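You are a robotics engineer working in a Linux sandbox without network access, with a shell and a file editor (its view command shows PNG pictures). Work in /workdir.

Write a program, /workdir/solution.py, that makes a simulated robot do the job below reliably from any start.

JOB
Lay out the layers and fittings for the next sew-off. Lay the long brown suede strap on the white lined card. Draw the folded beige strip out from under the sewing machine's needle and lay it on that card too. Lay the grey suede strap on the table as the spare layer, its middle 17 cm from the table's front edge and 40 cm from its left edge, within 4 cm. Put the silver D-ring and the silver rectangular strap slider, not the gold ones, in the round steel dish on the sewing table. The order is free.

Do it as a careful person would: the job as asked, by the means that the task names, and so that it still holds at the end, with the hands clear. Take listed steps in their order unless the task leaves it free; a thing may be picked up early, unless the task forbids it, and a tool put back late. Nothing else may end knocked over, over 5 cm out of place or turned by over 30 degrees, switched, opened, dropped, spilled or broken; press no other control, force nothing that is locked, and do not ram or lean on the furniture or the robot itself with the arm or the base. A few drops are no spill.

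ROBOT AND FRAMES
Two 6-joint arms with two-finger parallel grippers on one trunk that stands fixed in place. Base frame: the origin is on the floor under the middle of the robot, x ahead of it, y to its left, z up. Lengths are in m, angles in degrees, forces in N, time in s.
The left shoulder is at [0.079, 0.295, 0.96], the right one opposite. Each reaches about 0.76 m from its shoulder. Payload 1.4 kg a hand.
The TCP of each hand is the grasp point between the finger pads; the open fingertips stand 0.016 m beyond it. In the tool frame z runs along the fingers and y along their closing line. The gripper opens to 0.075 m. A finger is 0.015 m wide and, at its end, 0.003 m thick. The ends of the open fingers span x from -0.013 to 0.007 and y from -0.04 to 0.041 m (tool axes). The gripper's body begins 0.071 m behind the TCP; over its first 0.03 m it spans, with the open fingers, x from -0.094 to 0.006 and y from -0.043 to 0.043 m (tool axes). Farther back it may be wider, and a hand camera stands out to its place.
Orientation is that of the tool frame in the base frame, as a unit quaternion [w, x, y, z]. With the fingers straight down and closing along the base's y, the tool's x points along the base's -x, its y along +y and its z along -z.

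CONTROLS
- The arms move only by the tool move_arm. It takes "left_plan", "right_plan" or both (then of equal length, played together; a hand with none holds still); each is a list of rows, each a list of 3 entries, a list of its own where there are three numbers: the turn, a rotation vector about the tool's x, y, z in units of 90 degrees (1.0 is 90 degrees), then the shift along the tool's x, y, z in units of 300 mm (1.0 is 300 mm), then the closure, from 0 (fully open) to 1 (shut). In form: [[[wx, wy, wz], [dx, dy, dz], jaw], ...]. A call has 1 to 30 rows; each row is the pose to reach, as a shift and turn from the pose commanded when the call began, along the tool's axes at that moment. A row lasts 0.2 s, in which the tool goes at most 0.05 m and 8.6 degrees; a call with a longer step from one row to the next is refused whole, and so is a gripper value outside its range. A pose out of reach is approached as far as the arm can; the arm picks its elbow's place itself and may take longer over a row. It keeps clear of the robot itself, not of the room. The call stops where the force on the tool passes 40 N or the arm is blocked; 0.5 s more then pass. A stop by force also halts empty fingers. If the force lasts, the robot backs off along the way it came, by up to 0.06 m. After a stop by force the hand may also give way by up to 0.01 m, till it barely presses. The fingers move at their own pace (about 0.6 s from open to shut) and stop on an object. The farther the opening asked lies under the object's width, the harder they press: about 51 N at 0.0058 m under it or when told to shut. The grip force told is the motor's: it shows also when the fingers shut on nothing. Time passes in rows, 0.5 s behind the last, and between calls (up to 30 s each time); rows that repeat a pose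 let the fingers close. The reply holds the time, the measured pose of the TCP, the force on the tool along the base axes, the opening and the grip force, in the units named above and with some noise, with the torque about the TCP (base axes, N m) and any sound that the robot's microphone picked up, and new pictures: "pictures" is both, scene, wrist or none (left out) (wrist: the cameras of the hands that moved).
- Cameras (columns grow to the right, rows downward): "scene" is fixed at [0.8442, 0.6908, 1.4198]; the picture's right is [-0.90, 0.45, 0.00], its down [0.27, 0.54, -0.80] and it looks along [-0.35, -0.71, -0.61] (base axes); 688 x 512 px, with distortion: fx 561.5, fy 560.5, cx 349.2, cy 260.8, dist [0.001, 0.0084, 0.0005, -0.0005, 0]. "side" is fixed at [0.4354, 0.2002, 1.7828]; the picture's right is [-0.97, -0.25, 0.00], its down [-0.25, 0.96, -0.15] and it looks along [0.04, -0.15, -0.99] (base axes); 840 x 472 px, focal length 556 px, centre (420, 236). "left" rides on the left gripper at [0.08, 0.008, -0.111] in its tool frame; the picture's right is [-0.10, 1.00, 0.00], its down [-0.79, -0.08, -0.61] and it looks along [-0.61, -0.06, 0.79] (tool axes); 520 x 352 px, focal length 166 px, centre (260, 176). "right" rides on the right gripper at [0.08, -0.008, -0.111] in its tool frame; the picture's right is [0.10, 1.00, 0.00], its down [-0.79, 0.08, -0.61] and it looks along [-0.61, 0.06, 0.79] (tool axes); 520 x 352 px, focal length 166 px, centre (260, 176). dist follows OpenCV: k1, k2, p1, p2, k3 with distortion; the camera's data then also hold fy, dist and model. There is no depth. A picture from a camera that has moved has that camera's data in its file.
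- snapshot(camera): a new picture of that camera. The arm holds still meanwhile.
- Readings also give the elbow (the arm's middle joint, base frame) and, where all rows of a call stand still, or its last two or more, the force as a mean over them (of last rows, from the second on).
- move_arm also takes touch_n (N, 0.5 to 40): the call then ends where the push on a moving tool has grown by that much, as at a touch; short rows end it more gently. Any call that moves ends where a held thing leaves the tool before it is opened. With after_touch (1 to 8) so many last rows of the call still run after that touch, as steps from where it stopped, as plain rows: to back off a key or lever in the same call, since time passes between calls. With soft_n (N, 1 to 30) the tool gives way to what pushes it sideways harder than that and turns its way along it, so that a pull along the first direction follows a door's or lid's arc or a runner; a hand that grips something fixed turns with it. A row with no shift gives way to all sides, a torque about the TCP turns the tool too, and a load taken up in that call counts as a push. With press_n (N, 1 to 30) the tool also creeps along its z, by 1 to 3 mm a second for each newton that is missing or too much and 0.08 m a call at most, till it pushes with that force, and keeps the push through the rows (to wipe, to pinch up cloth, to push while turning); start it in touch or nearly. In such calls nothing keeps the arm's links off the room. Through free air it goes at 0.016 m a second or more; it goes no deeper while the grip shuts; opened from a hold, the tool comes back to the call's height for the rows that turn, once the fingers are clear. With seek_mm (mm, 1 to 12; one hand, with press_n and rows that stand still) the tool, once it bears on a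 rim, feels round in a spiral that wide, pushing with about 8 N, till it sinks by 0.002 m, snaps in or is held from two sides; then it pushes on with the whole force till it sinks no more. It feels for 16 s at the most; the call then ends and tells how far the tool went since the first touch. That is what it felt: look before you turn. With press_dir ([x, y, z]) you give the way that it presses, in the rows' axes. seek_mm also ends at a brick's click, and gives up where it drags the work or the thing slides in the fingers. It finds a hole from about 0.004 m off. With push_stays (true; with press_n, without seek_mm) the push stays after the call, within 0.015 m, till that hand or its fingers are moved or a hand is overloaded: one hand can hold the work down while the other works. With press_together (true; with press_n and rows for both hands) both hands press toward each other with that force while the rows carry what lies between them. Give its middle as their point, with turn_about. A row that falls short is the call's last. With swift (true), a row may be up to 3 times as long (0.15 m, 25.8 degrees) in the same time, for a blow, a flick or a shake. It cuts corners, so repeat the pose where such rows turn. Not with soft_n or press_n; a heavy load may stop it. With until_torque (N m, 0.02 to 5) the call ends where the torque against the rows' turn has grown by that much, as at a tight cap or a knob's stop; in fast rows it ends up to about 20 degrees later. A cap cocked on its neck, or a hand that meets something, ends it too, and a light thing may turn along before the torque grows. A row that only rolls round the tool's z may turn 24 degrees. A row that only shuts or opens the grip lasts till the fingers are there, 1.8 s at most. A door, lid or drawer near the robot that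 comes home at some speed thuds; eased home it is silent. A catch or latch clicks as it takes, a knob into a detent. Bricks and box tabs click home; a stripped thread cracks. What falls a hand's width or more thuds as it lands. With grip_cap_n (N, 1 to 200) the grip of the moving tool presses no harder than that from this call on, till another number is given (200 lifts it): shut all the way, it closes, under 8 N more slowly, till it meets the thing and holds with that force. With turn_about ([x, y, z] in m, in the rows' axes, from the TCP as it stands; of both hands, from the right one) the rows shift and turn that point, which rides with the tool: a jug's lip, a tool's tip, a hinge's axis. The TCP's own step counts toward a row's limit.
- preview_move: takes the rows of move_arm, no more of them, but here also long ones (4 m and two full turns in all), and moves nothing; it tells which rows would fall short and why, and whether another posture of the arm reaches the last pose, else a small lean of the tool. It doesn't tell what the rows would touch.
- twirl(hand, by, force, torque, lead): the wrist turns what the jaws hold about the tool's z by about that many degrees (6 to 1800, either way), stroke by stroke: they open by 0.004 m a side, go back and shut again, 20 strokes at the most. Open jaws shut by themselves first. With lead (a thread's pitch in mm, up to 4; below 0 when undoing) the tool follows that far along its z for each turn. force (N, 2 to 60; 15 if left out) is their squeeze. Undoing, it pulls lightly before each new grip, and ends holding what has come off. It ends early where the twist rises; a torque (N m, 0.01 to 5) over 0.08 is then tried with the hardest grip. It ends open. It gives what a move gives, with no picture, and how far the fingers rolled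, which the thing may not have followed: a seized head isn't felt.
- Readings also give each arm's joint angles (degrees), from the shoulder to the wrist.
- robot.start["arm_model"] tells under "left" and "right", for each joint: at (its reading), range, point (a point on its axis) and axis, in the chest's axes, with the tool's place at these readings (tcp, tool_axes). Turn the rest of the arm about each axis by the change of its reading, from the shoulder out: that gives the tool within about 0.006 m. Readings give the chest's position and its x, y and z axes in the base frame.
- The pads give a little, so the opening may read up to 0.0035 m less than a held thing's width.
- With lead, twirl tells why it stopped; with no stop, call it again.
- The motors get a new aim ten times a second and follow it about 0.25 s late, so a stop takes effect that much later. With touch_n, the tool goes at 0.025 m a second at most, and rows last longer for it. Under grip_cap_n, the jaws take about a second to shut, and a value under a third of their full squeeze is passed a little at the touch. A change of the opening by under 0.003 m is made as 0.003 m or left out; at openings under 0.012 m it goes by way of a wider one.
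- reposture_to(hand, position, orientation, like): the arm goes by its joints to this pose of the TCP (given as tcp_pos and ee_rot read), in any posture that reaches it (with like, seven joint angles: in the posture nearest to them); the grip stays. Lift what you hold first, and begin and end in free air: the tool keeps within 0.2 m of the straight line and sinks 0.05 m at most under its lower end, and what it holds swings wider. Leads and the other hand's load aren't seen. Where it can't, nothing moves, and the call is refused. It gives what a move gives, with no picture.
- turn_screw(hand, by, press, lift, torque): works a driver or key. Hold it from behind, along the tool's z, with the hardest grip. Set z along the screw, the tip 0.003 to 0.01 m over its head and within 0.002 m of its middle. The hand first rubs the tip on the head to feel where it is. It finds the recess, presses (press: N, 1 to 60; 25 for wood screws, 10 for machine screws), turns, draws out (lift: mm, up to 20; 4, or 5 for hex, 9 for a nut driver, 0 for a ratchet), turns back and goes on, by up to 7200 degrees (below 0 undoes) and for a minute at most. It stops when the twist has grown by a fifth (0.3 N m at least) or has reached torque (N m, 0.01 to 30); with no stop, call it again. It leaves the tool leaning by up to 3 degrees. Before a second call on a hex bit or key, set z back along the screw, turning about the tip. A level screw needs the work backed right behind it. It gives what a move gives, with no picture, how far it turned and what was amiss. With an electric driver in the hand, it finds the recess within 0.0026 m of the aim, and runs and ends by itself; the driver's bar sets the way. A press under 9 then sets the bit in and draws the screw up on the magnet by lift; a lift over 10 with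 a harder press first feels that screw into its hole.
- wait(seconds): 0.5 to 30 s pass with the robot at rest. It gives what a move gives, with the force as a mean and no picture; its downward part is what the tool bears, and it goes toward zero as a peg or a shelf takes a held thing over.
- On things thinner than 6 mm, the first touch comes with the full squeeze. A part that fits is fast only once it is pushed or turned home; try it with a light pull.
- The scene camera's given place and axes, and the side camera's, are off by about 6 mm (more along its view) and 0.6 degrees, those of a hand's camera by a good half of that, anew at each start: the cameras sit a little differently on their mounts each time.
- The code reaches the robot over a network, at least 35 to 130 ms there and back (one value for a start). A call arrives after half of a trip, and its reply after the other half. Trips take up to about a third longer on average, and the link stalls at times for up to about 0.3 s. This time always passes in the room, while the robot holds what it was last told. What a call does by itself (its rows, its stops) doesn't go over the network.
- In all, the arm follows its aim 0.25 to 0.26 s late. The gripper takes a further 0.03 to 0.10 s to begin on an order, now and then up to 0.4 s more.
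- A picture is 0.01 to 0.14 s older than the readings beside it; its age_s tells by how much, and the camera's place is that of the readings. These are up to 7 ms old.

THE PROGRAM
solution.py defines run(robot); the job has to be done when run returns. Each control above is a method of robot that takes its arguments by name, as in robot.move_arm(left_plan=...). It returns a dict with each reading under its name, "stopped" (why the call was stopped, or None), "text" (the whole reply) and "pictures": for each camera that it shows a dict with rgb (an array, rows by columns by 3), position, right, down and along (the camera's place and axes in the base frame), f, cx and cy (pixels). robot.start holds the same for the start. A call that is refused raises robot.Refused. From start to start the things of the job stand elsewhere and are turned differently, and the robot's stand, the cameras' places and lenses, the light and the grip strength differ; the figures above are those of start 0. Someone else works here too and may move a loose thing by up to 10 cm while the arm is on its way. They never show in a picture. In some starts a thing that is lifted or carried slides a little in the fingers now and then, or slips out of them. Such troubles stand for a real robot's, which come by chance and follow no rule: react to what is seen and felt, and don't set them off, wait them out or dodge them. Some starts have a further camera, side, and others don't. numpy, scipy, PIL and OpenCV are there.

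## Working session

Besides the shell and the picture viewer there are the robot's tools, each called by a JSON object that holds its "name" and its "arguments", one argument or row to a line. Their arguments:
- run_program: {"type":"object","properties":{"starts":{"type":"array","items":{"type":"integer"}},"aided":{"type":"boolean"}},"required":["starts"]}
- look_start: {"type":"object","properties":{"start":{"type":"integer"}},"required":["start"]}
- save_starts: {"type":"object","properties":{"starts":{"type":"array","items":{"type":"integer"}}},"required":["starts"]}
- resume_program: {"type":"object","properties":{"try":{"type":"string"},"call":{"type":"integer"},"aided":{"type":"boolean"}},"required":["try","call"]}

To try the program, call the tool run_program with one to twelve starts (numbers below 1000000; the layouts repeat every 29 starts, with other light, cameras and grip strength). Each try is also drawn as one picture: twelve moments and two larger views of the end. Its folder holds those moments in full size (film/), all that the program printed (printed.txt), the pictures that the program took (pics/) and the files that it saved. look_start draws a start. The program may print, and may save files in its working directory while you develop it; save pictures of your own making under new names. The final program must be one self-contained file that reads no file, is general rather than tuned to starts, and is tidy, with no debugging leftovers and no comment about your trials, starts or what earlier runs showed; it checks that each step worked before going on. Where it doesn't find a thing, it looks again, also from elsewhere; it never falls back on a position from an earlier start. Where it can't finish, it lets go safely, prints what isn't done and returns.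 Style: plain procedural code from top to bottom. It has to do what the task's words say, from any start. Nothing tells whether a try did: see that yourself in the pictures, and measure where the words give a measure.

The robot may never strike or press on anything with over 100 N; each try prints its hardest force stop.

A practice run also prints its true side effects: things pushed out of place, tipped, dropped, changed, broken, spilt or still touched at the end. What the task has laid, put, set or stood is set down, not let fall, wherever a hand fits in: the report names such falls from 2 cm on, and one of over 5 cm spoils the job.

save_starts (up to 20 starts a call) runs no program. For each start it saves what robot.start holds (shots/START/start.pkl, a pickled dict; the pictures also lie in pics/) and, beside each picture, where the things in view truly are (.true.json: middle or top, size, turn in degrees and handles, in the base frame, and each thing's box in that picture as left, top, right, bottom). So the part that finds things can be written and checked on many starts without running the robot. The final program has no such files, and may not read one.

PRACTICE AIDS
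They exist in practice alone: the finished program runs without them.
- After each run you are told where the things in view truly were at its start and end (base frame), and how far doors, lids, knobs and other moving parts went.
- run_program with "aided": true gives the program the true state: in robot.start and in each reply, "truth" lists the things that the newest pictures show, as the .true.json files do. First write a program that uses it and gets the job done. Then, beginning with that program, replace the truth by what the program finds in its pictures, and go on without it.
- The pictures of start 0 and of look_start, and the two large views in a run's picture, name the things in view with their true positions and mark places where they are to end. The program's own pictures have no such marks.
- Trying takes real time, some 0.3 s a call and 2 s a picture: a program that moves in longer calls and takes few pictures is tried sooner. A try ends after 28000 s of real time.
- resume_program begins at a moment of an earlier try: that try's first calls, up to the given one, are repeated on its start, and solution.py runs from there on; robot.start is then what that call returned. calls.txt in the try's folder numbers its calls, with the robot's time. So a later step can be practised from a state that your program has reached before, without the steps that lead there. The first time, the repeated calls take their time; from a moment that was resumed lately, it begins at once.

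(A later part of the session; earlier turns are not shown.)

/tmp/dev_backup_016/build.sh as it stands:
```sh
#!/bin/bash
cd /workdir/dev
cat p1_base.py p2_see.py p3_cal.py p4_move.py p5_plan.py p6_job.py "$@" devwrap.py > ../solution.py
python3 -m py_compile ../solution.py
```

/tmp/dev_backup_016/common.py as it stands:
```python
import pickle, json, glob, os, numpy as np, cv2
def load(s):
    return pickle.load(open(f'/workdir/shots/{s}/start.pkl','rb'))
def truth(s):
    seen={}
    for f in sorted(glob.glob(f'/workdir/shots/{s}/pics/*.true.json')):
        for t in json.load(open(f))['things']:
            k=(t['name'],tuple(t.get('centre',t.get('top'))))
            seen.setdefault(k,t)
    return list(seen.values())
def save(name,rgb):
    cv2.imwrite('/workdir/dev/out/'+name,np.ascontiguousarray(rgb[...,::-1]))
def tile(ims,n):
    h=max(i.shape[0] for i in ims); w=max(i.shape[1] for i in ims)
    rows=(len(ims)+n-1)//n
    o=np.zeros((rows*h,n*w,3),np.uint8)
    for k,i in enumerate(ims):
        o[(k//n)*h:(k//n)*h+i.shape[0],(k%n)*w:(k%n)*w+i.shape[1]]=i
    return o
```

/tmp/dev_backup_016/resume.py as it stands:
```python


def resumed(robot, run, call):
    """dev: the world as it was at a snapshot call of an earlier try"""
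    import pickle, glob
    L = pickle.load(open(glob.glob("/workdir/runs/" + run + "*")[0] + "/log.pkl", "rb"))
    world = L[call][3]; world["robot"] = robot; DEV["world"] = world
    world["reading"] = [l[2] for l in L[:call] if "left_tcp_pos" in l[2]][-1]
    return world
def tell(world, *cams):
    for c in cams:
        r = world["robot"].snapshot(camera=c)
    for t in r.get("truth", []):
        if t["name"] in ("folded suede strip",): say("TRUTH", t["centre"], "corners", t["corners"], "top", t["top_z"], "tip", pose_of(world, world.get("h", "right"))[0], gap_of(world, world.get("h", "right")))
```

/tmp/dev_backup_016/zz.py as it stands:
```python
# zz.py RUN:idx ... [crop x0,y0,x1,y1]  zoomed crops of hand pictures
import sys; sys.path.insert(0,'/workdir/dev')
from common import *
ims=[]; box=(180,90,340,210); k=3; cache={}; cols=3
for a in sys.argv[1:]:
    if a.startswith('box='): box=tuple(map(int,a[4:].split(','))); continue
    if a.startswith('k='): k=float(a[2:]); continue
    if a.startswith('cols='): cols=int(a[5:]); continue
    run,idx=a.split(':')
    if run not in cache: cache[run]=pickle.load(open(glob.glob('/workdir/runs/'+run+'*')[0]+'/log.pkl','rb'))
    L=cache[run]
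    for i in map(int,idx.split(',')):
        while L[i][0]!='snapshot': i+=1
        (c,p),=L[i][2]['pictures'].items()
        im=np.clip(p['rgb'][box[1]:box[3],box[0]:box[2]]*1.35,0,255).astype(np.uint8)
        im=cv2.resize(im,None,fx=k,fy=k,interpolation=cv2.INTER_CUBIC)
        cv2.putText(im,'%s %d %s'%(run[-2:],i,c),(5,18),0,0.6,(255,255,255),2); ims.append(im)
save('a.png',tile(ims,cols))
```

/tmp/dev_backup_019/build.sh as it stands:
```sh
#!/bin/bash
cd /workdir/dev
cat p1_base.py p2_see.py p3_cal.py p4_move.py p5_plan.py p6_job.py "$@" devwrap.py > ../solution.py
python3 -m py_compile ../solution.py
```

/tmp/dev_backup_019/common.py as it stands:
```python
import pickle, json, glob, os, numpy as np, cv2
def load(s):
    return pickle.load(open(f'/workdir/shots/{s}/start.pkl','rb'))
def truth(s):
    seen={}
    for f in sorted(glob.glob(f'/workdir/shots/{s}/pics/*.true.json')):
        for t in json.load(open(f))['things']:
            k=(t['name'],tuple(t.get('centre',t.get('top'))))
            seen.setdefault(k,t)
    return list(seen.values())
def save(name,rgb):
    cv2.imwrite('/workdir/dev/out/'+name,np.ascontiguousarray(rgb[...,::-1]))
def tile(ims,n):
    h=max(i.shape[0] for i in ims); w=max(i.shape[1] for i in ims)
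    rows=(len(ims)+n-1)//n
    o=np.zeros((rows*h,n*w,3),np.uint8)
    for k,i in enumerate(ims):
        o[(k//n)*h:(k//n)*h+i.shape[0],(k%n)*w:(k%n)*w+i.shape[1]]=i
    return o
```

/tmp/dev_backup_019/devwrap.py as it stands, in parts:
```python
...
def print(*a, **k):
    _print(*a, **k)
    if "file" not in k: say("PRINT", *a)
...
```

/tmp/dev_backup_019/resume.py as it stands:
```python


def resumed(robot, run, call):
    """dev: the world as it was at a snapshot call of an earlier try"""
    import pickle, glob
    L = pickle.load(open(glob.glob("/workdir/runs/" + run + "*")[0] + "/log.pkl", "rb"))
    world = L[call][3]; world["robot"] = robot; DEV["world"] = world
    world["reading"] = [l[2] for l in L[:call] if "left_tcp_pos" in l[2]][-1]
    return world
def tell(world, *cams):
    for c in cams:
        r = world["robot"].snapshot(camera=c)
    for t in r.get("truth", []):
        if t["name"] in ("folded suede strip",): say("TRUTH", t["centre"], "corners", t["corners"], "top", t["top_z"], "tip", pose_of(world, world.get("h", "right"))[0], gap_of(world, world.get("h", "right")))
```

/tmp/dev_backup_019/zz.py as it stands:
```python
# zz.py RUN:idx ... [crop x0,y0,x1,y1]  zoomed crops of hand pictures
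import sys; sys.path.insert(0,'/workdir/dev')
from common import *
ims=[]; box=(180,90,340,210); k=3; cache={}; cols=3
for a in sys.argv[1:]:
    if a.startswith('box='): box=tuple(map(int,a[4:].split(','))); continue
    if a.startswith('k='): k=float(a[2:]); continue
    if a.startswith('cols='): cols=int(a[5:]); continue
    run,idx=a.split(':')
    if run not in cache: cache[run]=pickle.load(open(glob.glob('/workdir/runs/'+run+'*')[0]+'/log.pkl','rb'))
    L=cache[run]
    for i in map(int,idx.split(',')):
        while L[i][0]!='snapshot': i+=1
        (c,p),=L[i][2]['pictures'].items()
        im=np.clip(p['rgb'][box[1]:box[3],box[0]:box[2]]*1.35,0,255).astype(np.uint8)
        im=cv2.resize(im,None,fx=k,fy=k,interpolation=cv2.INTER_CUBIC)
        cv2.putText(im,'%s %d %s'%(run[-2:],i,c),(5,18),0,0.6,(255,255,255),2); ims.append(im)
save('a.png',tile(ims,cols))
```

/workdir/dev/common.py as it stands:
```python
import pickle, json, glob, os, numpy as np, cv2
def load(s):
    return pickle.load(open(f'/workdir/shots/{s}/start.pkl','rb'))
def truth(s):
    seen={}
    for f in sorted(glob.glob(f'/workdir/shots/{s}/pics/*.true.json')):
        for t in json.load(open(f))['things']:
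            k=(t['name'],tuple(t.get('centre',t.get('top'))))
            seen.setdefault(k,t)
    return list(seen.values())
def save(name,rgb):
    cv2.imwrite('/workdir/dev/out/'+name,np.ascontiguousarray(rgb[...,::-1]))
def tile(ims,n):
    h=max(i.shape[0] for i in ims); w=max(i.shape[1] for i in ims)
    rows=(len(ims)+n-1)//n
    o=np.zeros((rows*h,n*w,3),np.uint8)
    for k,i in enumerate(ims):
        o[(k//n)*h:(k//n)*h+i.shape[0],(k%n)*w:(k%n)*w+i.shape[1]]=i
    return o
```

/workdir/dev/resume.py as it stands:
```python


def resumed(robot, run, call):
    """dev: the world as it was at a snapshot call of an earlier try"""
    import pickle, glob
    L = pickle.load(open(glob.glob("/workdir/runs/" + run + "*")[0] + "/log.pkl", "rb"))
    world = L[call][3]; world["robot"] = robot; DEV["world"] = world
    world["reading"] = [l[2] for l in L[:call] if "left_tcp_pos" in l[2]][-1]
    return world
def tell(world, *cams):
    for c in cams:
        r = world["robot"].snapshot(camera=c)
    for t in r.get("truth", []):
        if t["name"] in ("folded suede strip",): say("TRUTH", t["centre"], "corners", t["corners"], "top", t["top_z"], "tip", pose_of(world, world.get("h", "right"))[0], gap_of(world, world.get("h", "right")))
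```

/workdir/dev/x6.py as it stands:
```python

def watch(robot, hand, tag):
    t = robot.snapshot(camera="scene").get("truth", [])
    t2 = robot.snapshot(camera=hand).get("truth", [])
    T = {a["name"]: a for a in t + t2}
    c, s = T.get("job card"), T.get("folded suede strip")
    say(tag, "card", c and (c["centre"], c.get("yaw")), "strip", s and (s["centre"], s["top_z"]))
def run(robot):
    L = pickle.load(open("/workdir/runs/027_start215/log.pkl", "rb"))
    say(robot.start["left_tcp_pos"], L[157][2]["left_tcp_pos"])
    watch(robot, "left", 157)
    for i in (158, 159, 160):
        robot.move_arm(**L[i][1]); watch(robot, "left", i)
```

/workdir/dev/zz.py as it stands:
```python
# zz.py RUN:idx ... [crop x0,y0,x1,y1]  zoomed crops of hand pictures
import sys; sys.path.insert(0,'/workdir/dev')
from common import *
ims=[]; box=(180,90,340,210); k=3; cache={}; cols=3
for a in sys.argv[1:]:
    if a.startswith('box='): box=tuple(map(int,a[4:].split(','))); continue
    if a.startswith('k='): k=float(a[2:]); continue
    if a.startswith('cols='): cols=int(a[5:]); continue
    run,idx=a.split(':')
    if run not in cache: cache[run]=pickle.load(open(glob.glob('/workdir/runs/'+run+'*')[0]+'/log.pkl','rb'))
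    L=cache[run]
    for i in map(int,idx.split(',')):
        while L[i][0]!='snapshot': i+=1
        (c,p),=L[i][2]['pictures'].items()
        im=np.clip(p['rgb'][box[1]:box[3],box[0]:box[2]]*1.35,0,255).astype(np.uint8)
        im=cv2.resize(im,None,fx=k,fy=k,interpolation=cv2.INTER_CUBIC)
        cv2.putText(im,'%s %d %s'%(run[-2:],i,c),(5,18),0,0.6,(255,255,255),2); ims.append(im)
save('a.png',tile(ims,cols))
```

{"name": "resume_program", "arguments": {
  "try": "027_start215",
  "call": 157,
  "aided": true
}}

```text
start 215: the program ran to its end; ended at 284 s after 11 calls; force stops 0; side effects: none; picture: runs/029_start215/film.png
truly, at the start (base frame, m): suede strap middle [0.5, 0.26, 0.761], its own corners [[0.424, 0.277, 0.763], [0.427, 0.232, 0.761], [0.576, 0.243, 0.761], [0.573, 0.288, 0.763]], 100% lying open; job card middle [0.567, 0.074, 0.76], turned 109.0 degrees; folded suede strip middle [0.752, 0.001, 0.83], its own corners [[0.807, 0.019, 0.859], [0.807, -0.018, 0.859], [0.805, -0.019, 0.861], [0.805, 0.019, 0.861]], 45% lying open; suede strap middle [0.48, 0.449, 0.761], its own corners [[0.408, 0.477, 0.763], [0.404, 0.432, 0.761], [0.553, 0.421, 0.761], [0.557, 0.465, 0.763]], 100% lying open; sewing table front top [0.46, -0.1, 0.76], turned -90.0 degrees; D-ring middle [0.417, 0.159, 0.762], turned -147.0 degrees; fittings dish middle [0.501, -0.142, 0.781], turned -22.0 degrees; strap slider middle [0.438, 0.078, 0.762], turned -28.0 degrees; zigzag slider middle [0.701, -0.1, 1.001], slid to 0.0 (shut 0.0, open 0.036); thread tension dial middle [0.71, -0.038, 0.926], turned to -0.0 degrees (shut 0.0, open 240.0)
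truly, at the end (base frame, m): suede strap middle [0.5, 0.26, 0.761], its own corners [[0.424, 0.277, 0.763], [0.427, 0.232, 0.761], [0.576, 0.243, 0.761], [0.573, 0.288, 0.763]], 100% lying open; job card middle [0.573, 0.073, 0.76], turned 56.0 degrees; folded suede strip middle [0.592, 0.081, 0.77], its own corners [[0.626, 0.033, 0.797], [0.59, 0.022, 0.797], [0.591, 0.024, 0.797], [0.627, 0.035, 0.797]], 46% lying open; suede strap middle [0.48, 0.449, 0.761], its own corners [[0.408, 0.477, 0.763], [0.404, 0.432, 0.761], [0.553, 0.421, 0.761], [0.557, 0.465, 0.763]], 100% lying open; sewing table front top [0.46, -0.1, 0.76], turned -90.0 degrees; D-ring middle [0.5, -0.121, 0.776], turned -151.0 degrees; fittings dish middle [0.501, -0.142, 0.781], turned -22.0 degrees; strap slider middle [0.496, -0.169, 0.776], turned -30.0 degrees; doubled suede offcut middle [0.689, 0.199, 0.762], its own corners [[0.735, 0.248, 0.761], [0.754, 0.211, 0.761], [0.749, 0.205, 0.762], [0.73, 0.243, 0.762]], 55% lying open; doubled suede offcut middle [0.673, 0.275, 0.762], its own corners [[0.729, 0.302, 0.761], [0.733, 0.258, 0.761], [0.724, 0.259, 0.762], [0.719, 0.303, 0.762]], 55% lying open; slide plate middle [0.749, 0.045, 0.821], slid to 0.0 (shut 0.0, open 0.05); doubled suede offcut middle [0.678, 0.345, 0.762], its own corners [[0.74, 0.382, 0.761], [0.75, 0.343, 0.761], [0.739, 0.337, 0.762], [0.731, 0.376, 0.762]], 56% lying open; feed dog middle [0.751, 0.0, 0.819], slid to -0.002 (shut -0.004, open 0.004); presser foot thumb screw middle [0.762, 0.012, 0.86], turned to 0.0 degrees (shut 0.0, open 90.0); presser foot middle [0.759, 0.002, 0.863], slid to 0.0117 (shut 0.0, open 0.012); thread tension dial middle [0.71, -0.038, 0.926], turned to 0.0 degrees (shut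 0.0, open 240.0)
truly, parts that move: zigzag slider slides from 0 (shut) to 36 (open) mm: 0 at the start, 0 to 0 on the way, 0 at the end; thread tension dial turns from 0 (shut) to 240 (open) degrees: -0 at the start, -0 to -0 on the way, 0 at the end; slide plate slides from 0 (shut) to 50 (open) mm: 0 at the start, 0 to 0 on the way, 0 at the end; feed dog slides from -4 (shut) to 4 (open) mm: -2 at the start, -2 to -2 on the way, -2 at the end; presser foot thumb screw turns from 0 (shut) to 90 (open) degrees: 0 at the start, 0 to 0 on the way, 0 at the end; presser foot slides from 0 (shut) to 12 (open) mm: 11.7 at the start, 11.7 to 11.7 on the way, 11.7 at the end; needle bar slides from -24 (shut) to 10 (open) mm: -0 at the start, -0 to -0 on the way, -0 at the end
```

```bash
cd /workdir/dev && cat ../runs/029_start215/say.txt | cut -c1-200; python3 zz.py box=130,60,390,240 k=1.8 cols=4 029_start215:2,5,8,11
```

```text
1 [0.5797, 0.1162, 0.7894] [0.58, 0.1162, 0.7894]
3 157 card ([0.573, 0.072, 0.76], 56.0) strip ([0.595, 0.08, 0.781], 0.819)
6 158 card ([0.573, 0.073, 0.76], 56.0) strip ([0.593, 0.084, 0.785], 0.824)
9 159 card ([0.573, 0.073, 0.76], 56.0) strip ([0.592, 0.081, 0.77], 0.797)
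12 160 card ([0.573, 0.073, 0.76], 56.0) strip ([0.592, 0.081, 0.77], 0.797)
12 cpu 1 real 63
```

```bash
cd /workdir/dev && sed -i 's/watch(robot, "left", 157)/watch(robot, "left", 152)/; s/for i in (158, 159, 160):/for i in ():/' x6.py && ./build.sh resume.py x6.py; python3 - <<'EOF'
import pickle
L=pickle.load(open('/workdir/runs/027_start215/log.pkl','rb'))
for i in range(144,159):
    r=L[i][2]; print(i,r.get('time_s'),r.get('left_ee_rot'),r.get('left_joint angles'),[l for l in r['text'].split('\n') if 'sound' in l.lower()])
EOF
```

```text
144 None None None []
145 266.6 [0.302, 0.538, 0.762, -0.198] [12.7, 51.5, 0.0, 74.8, 26.5, 56.2, -49.3] []
146 267.5 [0.307, 0.539, 0.76, -0.195] [12.7, 51.9, 0.0, 74.8, 25.5, 56.2, -49.4] []
147 268.3 [0.308, 0.538, 0.76, -0.195] [12.7, 52.4, 0.0, 74.9, 24.8, 56.2, -49.4] []
148 269.1 [0.304, 0.538, 0.761, -0.197] [12.7, 52.9, 0.0, 75.4, 24.3, 56.2, -49.4] []
149 270.0 [0.309, 0.538, 0.759, -0.195] [12.7, 53.4, 0.0, 75.5, 22.9, 56.2, -49.2] []
150 270.8 [0.316, 0.54, 0.755, -0.197] [12.6, 53.4, 0.0, 76.0, 21.8, 55.6, -49.4] []
151 271.6 [0.315, 0.54, 0.755, -0.196] [12.7, 53.4, 0.0, 75.9, 21.9, 55.7, -49.4] []
152 272.5 [0.315, 0.538, 0.757, -0.197] [12.5, 53.5, 0.0, 76.0, 21.8, 55.6, -49.3] []
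153 273.4 [0.314, 0.539, 0.756, -0.197] [12.7, 53.5, 0.0, 76.0, 21.9, 55.7, -49.3] []
154 274.2 [0.312, 0.538, 0.758, -0.197] [12.7, 53.7, 0.0, 75.7, 22.1, 55.9, -49.1] []
155 275.1 [0.311, 0.538, 0.759, -0.196] [12.8, 53.9, 0.0, 75.3, 22.4, 56.1, -49.1] []
156 275.9 [0.313, 0.538, 0.758, -0.195] [12.7, 54.0, 0.0, 75.4, 22.1, 56.0, -49.3] []
157 276.7 [0.317, 0.538, 0.757, -0.193] [12.7, 54.0, 0.0, 75.5, 21.4, 56.1, -49.1] []
158 278.8 [0.308, 0.536, 0.761, -0.197] [12.7, 53.9, 0.0, 73.7, 24.5, 56.1, -49.0] []
```

{"name": "resume_program", "arguments": {
  "try": "027_start215",
  "call": 152,
  "aided": true
}}

```text
start 215: the program ran to its end; ended at 273 s after 2 calls; force stops 0; side effects: suede loop is still touched; picture: runs/030_start215/film.png
truly, at the start (base frame, m): suede strap middle [0.5, 0.26, 0.761], its own corners [[0.424, 0.277, 0.763], [0.427, 0.232, 0.761], [0.576, 0.243, 0.761], [0.573, 0.288, 0.763]], 100% lying open; job card middle [0.567, 0.074, 0.76], turned 109.0 degrees; folded suede strip middle [0.752, 0.001, 0.83], its own corners [[0.807, 0.019, 0.859], [0.807, -0.018, 0.859], [0.805, -0.019, 0.861], [0.805, 0.019, 0.861]], 45% lying open; suede strap middle [0.48, 0.449, 0.761], its own corners [[0.408, 0.477, 0.763], [0.404, 0.432, 0.761], [0.553, 0.421, 0.761], [0.557, 0.465, 0.763]], 100% lying open; sewing table front top [0.46, -0.1, 0.76], turned -90.0 degrees; D-ring middle [0.417, 0.159, 0.762], turned -147.0 degrees; fittings dish middle [0.501, -0.142, 0.781], turned -22.0 degrees; strap slider middle [0.438, 0.078, 0.762], turned -28.0 degrees; zigzag slider middle [0.701, -0.1, 1.001], slid to 0.0 (shut 0.0, open 0.036); thread tension dial middle [0.71, -0.038, 0.926], turned to -0.0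 degrees (shut 0.0, open 240.0)
truly, at the end (base frame, m): suede strap middle [0.5, 0.26, 0.761], its own corners [[0.424, 0.277, 0.763], [0.427, 0.232, 0.761], [0.576, 0.243, 0.761], [0.573, 0.288, 0.763]], 100% lying open; job card middle [0.568, 0.073, 0.76], turned 109.0 degrees; folded suede strip middle [0.591, 0.081, 0.783], its own corners [[0.625, 0.041, 0.818], [0.589, 0.031, 0.822], [0.592, 0.033, 0.822], [0.628, 0.044, 0.818]], 29% lying open; suede strap middle [0.48, 0.449, 0.761], its own corners [[0.408, 0.477, 0.763], [0.404, 0.432, 0.761], [0.553, 0.421, 0.761], [0.557, 0.465, 0.763]], 100% lying open; sewing table front top [0.46, -0.1, 0.76], turned -90.0 degrees; D-ring middle [0.5, -0.121, 0.776], turned -151.0 degrees; fittings dish middle [0.501, -0.142, 0.781], turned -22.0 degrees; strap slider middle [0.496, -0.169, 0.776], turned -30.0 degrees; doubled suede offcut middle [0.689, 0.199, 0.762], its own corners [[0.735, 0.248, 0.761], [0.754, 0.211, 0.761], [0.749, 0.205, 0.762], [0.73, 0.243, 0.762]], 55% lying open; doubled suede offcut middle [0.673, 0.275, 0.762], its own corners [[0.729, 0.302, 0.761], [0.733, 0.258, 0.761], [0.724, 0.259, 0.762], [0.719, 0.303, 0.762]], 55% lying open; slide plate middle [0.749, 0.045, 0.821], slid to 0.0 (shut 0.0, open 0.05); feed dog middle [0.751, 0.0, 0.819], slid to -0.002 (shut -0.004, open 0.004); presser foot thumb screw middle [0.762, 0.012, 0.86], turned to 0.0 degrees (shut 0.0, open 90.0); presser foot middle [0.759, 0.002, 0.863], slid to 0.0117 (shut 0.0, open 0.012); needle bar middle [0.75, -0.002, 0.884], slid to -0.0 (shut -0.024, open 0.01); thread tension dial middle [0.71, -0.038, 0.926], turned to 0.0 degrees (shut 0.0, open 240.0)
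truly, parts that move: zigzag slider slides from 0 (shut) to 36 (open) mm: 0 at the start, 0 to 0 on the way, 0 at the end; thread tension dial turns from 0 (shut) to 240 (open) degrees: -0 at the start, -0 to -0 on the way, 0 at the end; slide plate slides from 0 (shut) to 50 (open) mm: 0 at the start, 0 to 0 on the way, 0 at the end; feed dog slides from -4 (shut) to 4 (open) mm: -2 at the start, -2 to -2 on the way, -2 at the end; presser foot thumb screw turns from 0 (shut) to 90 (open) degrees: 0 at the start, 0 to 0 on the way, 0 at the end; presser foot slides from 0 (shut) to 12 (open) mm: 11.7 at the start, 11.7 to 11.7 on the way, 11.7 at the end; needle bar slides from -24 (shut) to 10 (open) mm: -0 at the start, -0 to -0 on the way, -0 at the end
```

```bash
cd /workdir/dev && for n in brown grey; do python3 tdstat.py $n 023 025 027; echo; done
```

```text
023_174 h6 7,5,2,0,0 rise -0 | h6 5,3,4,7,5,5,0,1
023_178 h6 8,6,0,1 rise 0 | h10 0,-4,10,4,9,0,2,-2,3,2,-6
023_180 h4 9,5,3,0,0 rise 0 | h5 3,-4,4,3,6,2,3,6,3,2,1,0
023_183 h4 3,3,5,0,0 rise -1 | h3 6,4,7,2,8,2,1,0,1
023_187 h3 11,5,2,0,0 rise -1 | h3 4,5,4,6,4,8,2,0,1
023_191 h6 7,7,0,1 rise 0 | h7 9,0,18,1,0,0,1
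023_193 h1 6,5,6,2,0 rise 1 | h6 5,4,3,13,1,-1
023_198 
025_198 h4 10,3,5,0,0 rise 0 | h3 2,0,6,2,6,6,2,0,1
025_200 h4 8,6,1,1,1 rise 0 | h4 3,8,12,1,2,2,1,0,0
025_201 h4 8,5,2,0,1 rise 0 | h5 3,4,10,3,7,3,0,1
025_202 h2 8,8,3,0,0 rise 1 | h2 2,5,9,6,4,3,3,0
025_203 h5 8,7,1,0 rise -0 | h5 5,5,9,1,6,4,1,0
025_204 h2 7,1,-4,-2,0,1,2,3,7,0 rise 1 | h2 2,6,5,5,5,4,0
025_205 h6 8,7,0,0 rise 1 | h4 8,4,3,1,0 rise 11 | h6 6,2,7,4,10,-2,0,2,1,0
025_206 h2 9,0,1,4,3,1,0 rise -0 | h3 4,1,0,2,3,5,8,1,2,0,0
025_207 h4 6,9,0,1 rise 0 | h6 13,-6,13,3,-1,5,0,0
025_208 h2 8,6,4,1,0 rise 0 | h2 6,3,6,4,5,5,4,0,0
027_187 h3 10,7,2,0 rise -1 | h2 1,7,9,5,0,5,3,0,0
027_204 h2 9,5,6,0 rise 0 | h1 4,2,0,2,5,3,5,1,0,1
027_209 h4 9,5,4,0,0 rise -0 | h4 4,4,-3,7,2,6,1,0
027_210 h4 3,5,3,1,0 rise -0 | h-0 4,4,5,5,4,4,2,1
027_211 h3 6,8,2,0,1 rise 0 | h4 4,5,0,2,4,4,0,0
027_212 h4 7,5,4,0,0 rise 0 | h4 4,3,5,6,4,5,2,0,0
027_215 h3 12,-3,2,8,0,0 rise 0 | h4 10,0,12,1,3,2,1,0 | h8 14,0,1,0,0,1 rise 0 | h7 6,5,8,6,0,-1,1,1
027_220 h6 8,7,1,0 rise 1 | h5 1,-5,5,0,8,1,4,7,0,1,0

023_174 h5 9,5,3,0,0 rise 1 | h6 2,4,4,6,5,5,1,1
023_178 h5 13,-1,2,3,0,0 rise 0 | h5 4,4,6,5,7,1,3,0,0
023_180 h4 8,6,3,0,0 rise 1 | h6 3,3,6,5,4,4,1,0
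023_183 h5 8,4,3,0,0 rise 0 | h5 1,3,3,6,3,1,1,1
023_187 h2 -1,4,3,3,5,0 rise 2 | h1 2,2,2,4,5,4,5,1,1,1
023_191 h4 11,5,1,0,1 rise 2 | h4 6,5,2,8,3,3,3,1,1,0
023_193 h0 10,-1,0,2,7,1,0 rise -0 | h0 5,3,5,5,4,6,3,1,0
023_198 h2 9,6,4,0,0 rise -0 | h2 5,4,4,6,6,2,3,0,0
025_198 h3 10,2,6,0,0 rise 1 | h4 5,5,6,3,6,4,1,0
025_200 h4 9,5,3,0,0 rise 1 | h3 4,2,6,5,4,4,1,2,1,0
025_201 h2 7,5,5,0,1 rise 0 | h2 3,6,3,4,7,3,3,0,1
025_202 h2 7,3,8,1,0 rise 0 | h1 5,1,4,5,7,6,3,0
025_203 h3 6,5,6,0,1 rise 0 | h4 5,5,3,6,4,6,1,0
025_204 h3 9,-2,1,5,3,0,0 rise 0 | h3 2,6,4,5,6,4,2,0,1
025_205 h2 10,7,2,0,1 rise 2 | h2 3,7,5,9,1,2,5,1
025_206 h2 5,7,3,2,0 rise 0 | h2 3,4,3,6,5,7,2,0,0
025_207 h3 4,4,4,2,0,0 rise -1 | h3 3,3,7,3,12,1,2,0,0
025_208 h3 9,-1,0,5,4,0,1 rise 0 | h3 5,4,2,5,8,3,3,0,1
027_187 h1 7,6,6,0,0 rise 2 | h2 3,4,6,5,3,3,6,1
027_204 h2 5,4,4,2,0,1 rise 1 | h2 4,2,7,3,4,5,3,1,1,1
027_209 h3 9,4,5,0,0 rise 1 | h4 4,4,5,3,4,5,1,0
027_210 h8 5,4,0,0 rise -0 | h2 3,4,5,6,5,5,0
027_211 h3 8,5,3,0,0 rise 1 | h4 3,3,5,4,5,4,2,1,1
027_212 h4 9,4,2,0,0 rise 0 | h4 0,8,5,3,6,3,2,0
027_215 h4 8,4,5,1,0 rise -1 | h4 -1,7,3,5,6,3,2,1,0
027_220 h4 13,-1,3,3,1,0 rise -0 | h4 4,2,8,3,6,7,1,1,0
```

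```bash
cd /workdir/dev && cat p2_see.py
```

```text
# ---------------------------------------------------------------- pictures

def log_colours(rgb):
    logs = np.log(cv2.GaussianBlur(rgb.astype(np.float32), (0, 0), 0.5) + 4)
    bright = logs[..., :2].mean(-1)
    return np.stack([bright, logs[..., 2] - bright, logs[..., 0] - logs[..., 1]], -1)


def develop(world, name, shot):
    """A distortion-free picture, with its colours told relative to the table top's."""
    rgb = np.asarray(shot["rgb"])
    if shot.get("dist") is not None:
        lens = np.array([[shot["f"], 0, shot["cx"] - 0.5], [0, shot.get("fy", shot["f"]), shot["cy"] - 0.5], [0, 0, 1]])
        plain = lens.copy()
        plain[1, 1] = shot["f"]
        maps = cv2.initUndistortRectifyMap(lens, np.array(shot["dist"], float), None, plain, rgb.shape[1::-1], cv2.CV_32FC1)
        rgb = cv2.remap(rgb, *maps, cv2.INTER_LINEAR, borderMode=cv2.BORDER_REPLICATE)
    picture = {"name": name, "f": shot["f"], "centre": np.array([shot["cx"], shot["cy"]]) - 0.5,
               "position": np.array(shot["position"]), "colours": log_colours(rgb),
               "axes": np.column_stack([shot["right"], shot["down"], shot["along"]])}
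    if name in HANDS:
        tcp, tool = read_pose(world, name)
        picture.update(position=(picture["position"] - tcp) @ tool, axes=tool.T @ picture["axes"], joints=joints_of(world, name))
    picture["free"] = free_pixels(world, picture)
    sample = cv2.blur(picture["colours"], (4, 4))[::4, ::4].reshape(-1, 3)
    weight = np.exp(3 * np.minimum(sample[:, 0], np.percentile(sample[:, 0], 90)))
    weight *= picture["free"][::4, ::4].ravel()
    if TABLE in world:
        rows, columns = np.mgrid[:rgb.shape[0]:4, :rgb.shape[1]:4]
        spots = on_plane(camera_of(world, picture), np.c_[columns.ravel(), rows.ravel()], TABLE_Z)
        weight *= 0.02 + (inside_table(world[TABLE], spots) > 0.02) * (to_local(world[TABLE], spots)[:, 0] < 0.3)
    counts, blues, reds = np.histogram2d(sample[:, 1], sample[:, 2], (60, 60), ((-1.2, -0.2), (-0.15, 0.45)), weights=weight)
    blue, red = np.unravel_index(cv2.GaussianBlur(counts, (0, 0), 1.5).argmax(), counts.shape)
    near = (np.abs(sample[:, 1] - blues[blue]) < 0.06) & (np.abs(sample[:, 2] - reds[red]) < 0.04)
    picture["colours"] -= np.average(sample, 0, weights=weight * near + 1e-9).astype(np.float32)
    return picture


def joints_of(world, hand):
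    return np.radians(world["reading"][hand + "_joint angles"])[JOINTS]


def read_pose(world, hand):
    w, x, y, z = world["reading"][hand + "_ee_rot"]
    return np.array(world["reading"][hand + "_tcp_pos"]), Rotation.from_quat([x, y, z, w]).as_matrix()


def free_pixels(world, picture):
    """0 where the robot itself stands in the picture, else 1."""
    camera, free = camera_of(world, picture), np.ones(picture["colours"].shape[:2], np.uint8)
    for hand in HANDS:
        (centres,), radii = body_spheres(world["arms"][hand], joints_of(world, hand), world["reading"][hand + "_finger_gap"])
        for (x, y), depth, radius in zip(project(camera, centres), (centres - camera["position"]) @ camera["axes"][:, 2], radii):
            if depth > 1.5 * radius:
                cv2.circle(free, (int(x), int(y)), int(5 + camera["f"] * radius / depth), 0, -1)
    grid = np.stack(np.meshgrid([-1, 1], np.linspace(-1, 1, 15), [-1, 1]), -1).reshape(-1, 3)
    corners = project(camera, SHELF[0] + grid * (SHELF[1] + 0.01))
    corners = corners[corners[:, 0] > -5000].astype(np.int32)
    if len(corners):
        cv2.fillConvexPoly(free, cv2.convexHull(corners), 0)
    return free


def camera_of(world, picture):
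    """Where the picture's camera truly stood, as far as its errors are known."""
    if picture["name"] in HANDS:
        arm = world["arms"][picture["name"]]
        (tcp,), (rotation,) = forward(arm, picture["joints"])[:2]
        position = tcp + rotation @ (picture["position"] + arm["mount error"])
    else:
        error = world["camera errors"][picture["name"]]
        rotation, position = turn(error[:3]), picture["position"] + error[3:]
    return {"position": position, "axes": rotation @ picture["axes"], "f": picture["f"], "centre": picture["centre"]}


def project(camera, points):
    local = (points - camera["position"]) @ camera["axes"]
    ahead = local[..., 2:] > 0.01
    return np.where(ahead, camera["f"] * local[..., :2] / np.where(ahead, local[..., 2:], 1) + camera["centre"], -1e4)


def on_plane(camera, pixels, z):
    rays = at_height((pixels - camera["centre"]) / camera["f"], 1.0) @ camera["axes"].T
    length = (z - camera["position"][2]) / np.minimum(rays[..., 2], -1e-3)
    return camera["position"] + rays * length[..., None]


def sample_at(picture, pixels):
    """The colours at a grid of pixels, and whether each lies in the picture and clear of the robot."""
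    pixels = np.clip(pixels, -1e4, 1e4).astype(np.float32)
    colours = cv2.remap(picture["colours"], pixels, None, cv2.INTER_LINEAR, borderMode=cv2.BORDER_REPLICATE)
    return colours, cv2.remap(picture["free"], pixels, None, cv2.INTER_NEAREST) > 0


def top_view(world, picture, frame, low, high, step, z):
    """The picture laid onto a level plane: columns run along the frame's x, rows along its y."""
    camera = camera_of(world, picture)
    local = np.stack(np.meshgrid(np.arange(low[0], high[0], step), np.arange(low[1], high[1], step)), -1)
    points = at_height(to_base(frame, local), z)
    colours, seen = sample_at(picture, project(camera, points))
    seen &= pixel_size(camera, points) < 0.012
    return {"colours": colours, "shaded": colours, "seen": seen, "points": points, "step": step, "yaw": frame[2], "camera": camera}


def pixel_size(camera, points):
    """The length of level ground that one pixel covers at these points."""
    rays = points - camera["position"]
    depth = np.maximum(rays @ camera["axes"][:, 2], 1e-3)
    return depth / camera["f"] * np.sqrt(np.linalg.norm(rays, axis=-1) / np.abs(rays[..., 2]))


def smooth(image, sigma):
    """A wide Gaussian blur, done at a smaller size."""
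    small = cv2.resize(image, None, fx=min(1, 3 / sigma), fy=min(1, 3 / sigma), interpolation=cv2.INTER_AREA)
    return cv2.resize(cv2.GaussianBlur(small, (0, 0), min(sigma, 3)), image.shape[1::-1])


def table_view(world, picture, near, reach, step, z):
    """A top view round a spot, or of the table's front half, with shading and shadows taken out."""
    table = world[TABLE]
    middle = (0.22, -0.64) if near is None else to_local(table, near)
    half = np.array((0.26, 0.66) if near is None else (reach, reach))
    view = top_view(world, picture, table, middle - half, middle + half, step, z)
    colours, shade = view["colours"], 0
    view["seen"] &= inside_table(table, view["points"]) > -0.8 * (z - TABLE_Z)
    for low, high in (((-0.7, -0.15, -0.04), (0.3, 0.07, 0.05)), ((-0.15, -0.05, -0.025), (0.2, 0.04, 0.025))):
        bare = view["seen"] & ((cv2.blur(colours - shade, (3, 3)) > low) & (cv2.blur(colours - shade, (3, 3)) < high)).all(-1)
        weight = bare.astype(np.float32)
        shade = smooth(colours * weight[..., None], 0.025 / step) / (smooth(weight, 0.025 / step)[..., None] + 0.005)
    view["colours"] = colours - shade
    return view


# ---------------------------------------------------------------- finding things

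def is_bare(colours):
    return ((colours > (-0.5, -0.12, -0.06)) & (colours < (0.4, 0.1, 0.06))).all(-1)


def best_fit(view, evidence, shape, reach, period, last=None):
    """Slide and turn a shape over the evidence; gives the best place, or the last if nearly as good, and its score."""
    size = int(reach / view["step"])
    grid = np.stack(np.meshgrid(*[np.arange(-size, size + 1) * view["step"]] * 2), -1)
    padded = np.pad(evidence.astype(np.float32), size)
    angles, corner = np.arange(0, period, 12 * DEG), np.zeros(2, int)
    for _ in range(2):
        scores = np.array([cv2.matchTemplate(padded, shape(to_local(np.array([0, 0, a]), grid)).astype(np.float32), cv2.TM_CCORR)
                           for a in angles])
        best, *cell = np.unravel_index(scores.argmax(), scores.shape)
        place = np.append(view["points"][tuple(corner + cell)][:2], angles[best] + view["yaw"])
        corner = np.maximum(np.array(cell) - 6, 0)
        padded = padded[corner[0]:cell[0] + 7 + 2 * size, corner[1]:cell[1] + 7 + 2 * size]
        angles = angles[best] + np.arange(-9, 9.1, 1.5) * DEG
    if last is not None and (shape(to_local(last, view["points"])) * evidence).sum() > scores.max() - 0.12:
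        place = last
    return place, float(scores.max())


def colour_evidence(view, name):
    """1 where the view has the thing's colour, -1 on bare table, 0 where something else hides both."""
    colours = cv2.GaussianBlur(view["shaded" if name == STRIP else "colours"], (0, 0), 0.002 / view["step"])
    if name == STRIP:
        pink = colours[..., 2] + 0.3 * colours[..., 1]
        return np.clip(pink / 0.012 - 1.6, -1, 1) * (pink < 0.11) * (colours[..., 0] > -0.9) * (colours[..., 1] < 0.08) * view["seen"]
    colours, wanted = colours @ SHADOW_PROOF, COLOUR[name] @ SHADOW_PROOF
    share = colours @ wanted / (wanted @ wanted)
    apart = np.linalg.norm(colours - np.clip(share, 0, 1.1)[..., None] * wanted, axis=-1)
    return np.clip(4 * share - 2, -1, 1) * (apart < 0.1 + 0.2 * np.linalg.norm(wanted)) * view["seen"]


def find_sheet(world, picture, name, near=None):
    """The card or a layer: a rectangle of its own colour, in part hidden by the layers that may lie on it."""
    view = table_view(world, picture, near, 0.2, 0.003 if near is None else 0.002, TABLE_Z + TOP[name])
    view["seen"] &= ~behind_dish(world, view)
    evidence, half = colour_evidence(view, name), np.array(SIZE[name]) / 2
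    if name == STRIP:
        evidence = evidence * ~on_offcuts(world, view)
    own, covered = evidence > 0.5, np.zeros(evidence.shape, bool)
    for cover in COVERS.get(name, ()):
        if near is not None and cover in world and CARD in world and footprint_distance(world, CARD, world[cover]) < 0.03:
            covered |= ~own & (colour_evidence(view, cover) > 0) & (footprint_distance(world, cover, view["points"]) < 0.04)

    def shape(local):
        distance = box_distance(local, half)
        return np.clip(0.5 - distance / view["step"], 0, 1) * view["step"] ** 2 / (4 * half.prod())

    place, score = best_fit(view, np.where(covered, 0.05, evidence), shape, 0.085, np.pi, world.get(name) if name == CARD else None)
    local = to_local(place, view["points"])
    distance = box_distance(local, half)
    inner, lane = distance < 0, own & (box_distance(local, half * [2, 1]) < 0)
    if not (own & inner).any():
        return {"place": place, "score": 0.0}
    if name == STRIP:  # its end curls up, so it looks longer than it is
        place[:2] = to_base(place, (local[lane][:, 0].mean(), 0))
    score = (score + 0.45 * covered[inner].mean()) / max(view["seen"][inner].mean(), 0.6)
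    score -= own[(distance > 0.008) & (distance < 0.02)].mean()
    return {"place": place, "score": float(min(score, 0.25 + 5 * own[inner].mean()))}


def behind_dish(world, view):
    """Where the dish stands in a view, or hides what is behind it."""
    if DISH not in world:
        return np.zeros(view["seen"].shape, bool)
    rays = view["camera"]["position"] - view["points"]
    rim = view["points"] + rays * (TABLE_Z + DISH_HEIGHT - view["points"][..., 2:]) / rays[..., 2:]
    return np.minimum(footprint_distance(world, DISH, rim), footprint_distance(world, DISH, view["points"]) + 0.015) < 0


def find_offcuts(world, pictures):
    """The spots of the table on which other beige suede lies."""
    views = [table_view(world, picture, None, 0, 0.004, TABLE_Z + TOP[BROWN]) for picture in pictures]
    evidence = sum(colour_evidence(view, STRIP) / pixel_size(view["camera"], view["points"]) ** 2 for view in views)
    return views[0]["points"][cv2.medianBlur((evidence > 0).astype(np.uint8), 3) > 0][:, :2]


def on_offcuts(world, view):
    return KDTree(np.vstack([world["offcuts"], (0, 0)])).query(view["points"][..., :2], distance_upper_bound=0.01)[0] < 0.01


def find_strip_end(world, pictures):
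    """The strip's near end: beige at the height of the machine's bed in all the pictures, with the olive bed round it.

    Glare on the bed is told from the strip by being bluer. Views from low in front count less, as they tell
    the end's distance badly; those past the machine's head don't count.
    """
    table, step, suede, around, total = world[TABLE], 0.002, 0, 0, 0.005
    for picture in pictures:
        view = top_view(world, picture, table, (0.2, -1.3), (0.6, -0.2), step, BED_Z + 0.0075)
        rays = view["camera"]["position"] - view["points"]
        back, left = np.moveaxis(rays[..., :2] @ axes_of(table).T / rays[..., 2:], -1, 0)
        weight = view["seen"] * (back < np.maximum(0.03, 0.9 * left)) / (1 + 4 * back ** 2)
        weight = weight * np.minimum(1, 0.002 / pixel_size(view["camera"], view["points"])) ** 2
        bright, blue = view["colours"][..., 0], cv2.blur(view["colours"], (3, 3))[..., 1]
        beige = np.maximum(colour_evidence(view, STRIP), 0) * np.clip(5 * bright + 2.2, 0, 1) * np.clip(-25 * blue - 1.5, 0, 1)
        olive = np.clip(-10 * blue - 0.5, 0.3, 1)
        suede, around, total = suede + weight * beige, around + weight * (1 - beige) * olive, total + weight
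    x, y = np.meshgrid(*[np.arange(-0.07, 0.0701, step)] * 2)
    lane = np.abs(y) < SIZE[STRIP][1] / 2
    inner, ahead = lane & (x >= 0) & (x < 0.04), lane & (x < -0.01)
    outer = (x > -0.018) & (x < 0.03) & (np.abs(y) < 0.04) & ~inner
    shares = [cv2.filter2D(image / total, -1, mask / mask.sum()) for image, mask in ((suede, inner), (around, outer), (suede, ahead))]
    scores = shares[0] * shares[1] * (1 - shares[2]) ** 2
    if MACHINE in world:
        scores *= box_distance(to_local(world[MACHINE], view["points"]) + (0.03, 0), (0.06, 0.04)) < 0
    cell = np.unravel_index(scores.argmax(), scores.shape)
    return {"place": np.append(view["points"][cell][:2], table[2]), "score": scores[cell]}


def find_dish(world, picture, near=None):
    """The dish: a disc of bare steel at the height of its rim."""
    view = table_view(world, picture, near, 0.25, 0.003, TABLE_Z + DISH_HEIGHT)
    bright, blue, red = np.moveaxis(cv2.GaussianBlur(view["colours"], (0, 0), 1.0), -1, 0)
    steel = (blue > 0.09) & (red < 0.05) & (bright > -1.3)
    bare = (blue < 0.06) & (bright > -0.6)
    evidence = (steel * 1.0 - bare) * view["seen"]

    def shape(local):
        radius = np.linalg.norm(local, axis=-1)
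        disc, rim = radius < DISH_RADIUS - 0.002, (radius > DISH_RADIUS + 0.003) & (radius < DISH_RADIUS + 0.02)
        return 0.7 * disc / disc.sum() - 0.3 * rim / rim.sum()

    place, score = best_fit(view, evidence, shape, 0.1, 0.1, world.get(DISH) if near is not None else None)
    return {"place": place, "score": score}


def wire_distance(name, local):
    """Distance from the middle line of a fitting's wire."""
    x, y = local[..., 0], local[..., 1]
    if name == SLIDER:
        frame = np.abs(box_distance(local, np.array([0.0122, 0.0097])) - 0.004)
        return np.minimum(frame, np.hypot(x, np.maximum(np.abs(y) - 0.0137, 0)))
    bow = np.hypot(x, np.maximum(y + 0.003, 0)) - 0.0138
    return np.abs(np.maximum(bow, -0.0107 - y))


def fit_wire(view, evidence, name):
    """The place where a fitting's wire suits a small view best, and the correlation there."""
    blur = float(np.hypot(0.0014, 0.7 * pixel_size(view["camera"], view["points"].mean((0, 1)))))

    def shape(local):
        wire, disc = np.exp(-0.5 * (wire_distance(name, local) / blur) ** 2), np.linalg.norm(local, axis=-1) < 0.025
        wire = (wire - wire[disc].mean()) * disc
        return wire / np.linalg.norm(wire)

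    place, score = best_fit(view, evidence, shape, 0.025, 2 * np.pi if name == RING else np.pi)
    patch = evidence[np.linalg.norm(to_local(place, view["points"]), axis=-1) < 0.025]
    return {"place": place, "score": float(score / (np.linalg.norm(patch - patch.mean()) + 0.3))}


def find_fittings(world, picture, near=None):
    """The best silver D-ring and the best silver slider on the table, by name. Gold is told by being much yellower."""
    view = table_view(world, picture, near, 0.14, 0.001, TABLE_Z + TOP[RING])
    levels = np.clip(view["colours"] * 100 + 160, 0, 255).astype(np.uint8)
    apart = (levels - cv2.medianBlur(levels, 21).astype(np.float32)) / 100
    evidence = np.minimum(np.abs(apart[..., 0]) + 1.5 * np.maximum(apart[..., 1], 0), 0.5) * view["seen"]
    radius = np.hypot(*np.meshgrid(*[np.arange(-28, 29) * 0.001] * 2))
    hoop, around = (radius > 0.009) & (radius < 0.019), (radius > 0.022) & (radius < 0.028)
    promise = cv2.filter2D(evidence, -1, hoop / hoop.sum()) - cv2.filter2D(evidence, -1, around / around.sum())
    bare = view["seen"] & is_bare(cv2.blur(view["colours"], (5, 5)))
    promise[cv2.filter2D(bare.astype(np.float32), -1, around / around.sum()) < 0.45] = 0
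    promise[pixel_size(view["camera"], view["points"]) > 0.0025] = 0
    found = {}
    for _ in range(6):
        row, column = np.unravel_index(promise.argmax(), promise.shape)
        if promise[row, column] < 0.005:
            break
        cv2.circle(promise, (int(column), int(row)), 22, 0, -1)
        window = np.s_[max(row - 32, 0):row + 33, max(column - 32, 0):column + 33]
        fits = {name: fit_wire(dict(view, points=view["points"][window]), evidence[window], name) for name in FITTINGS}
        name = max(fits, key=lambda key: fits[key]["score"])
        wire = wire_distance(name, to_local(fits[name]["place"], view["points"][window])) < 0.003
        say("CAND", name, fits[name], view["colours"][window][wire].mean(0), pixel_size(view["camera"], view["points"][row, column])) if "cands" in world else 0
        bright, blue, _ = view["colours"][window][wire].mean(0)
        if bright > -0.8 and blue > -0.05 and (name not in found or fits[name]["score"] > found[name]["score"]):
            found[name] = fits[name]
    return found


def find_in_dish(world, picture, name):
    """A fitting on the dish's shiny floor, apart from the other fitting: thin lines, be they bright or dark."""
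    view = table_view(world, picture, world[DISH], 0.08, 0.001, TABLE_Z + DISH_FLOOR + TOP[name])
    bright, disc = view["colours"][..., 0].copy(), cv2.getStructuringElement(cv2.MORPH_ELLIPSE, (7, 7))
    lines = cv2.morphologyEx(bright, cv2.MORPH_CLOSE, disc) - cv2.morphologyEx(bright, cv2.MORPH_OPEN, disc)
    floor = view["seen"] & (footprint_distance(world, DISH, view["points"]) < -0.016)
    other = FITTINGS[name == RING]
    if other in world:
        floor &= footprint_distance(world, other, view["points"]) > 0.003
    return fit_wire(view, np.minimum(lines, 0.4) * floor, name)
```

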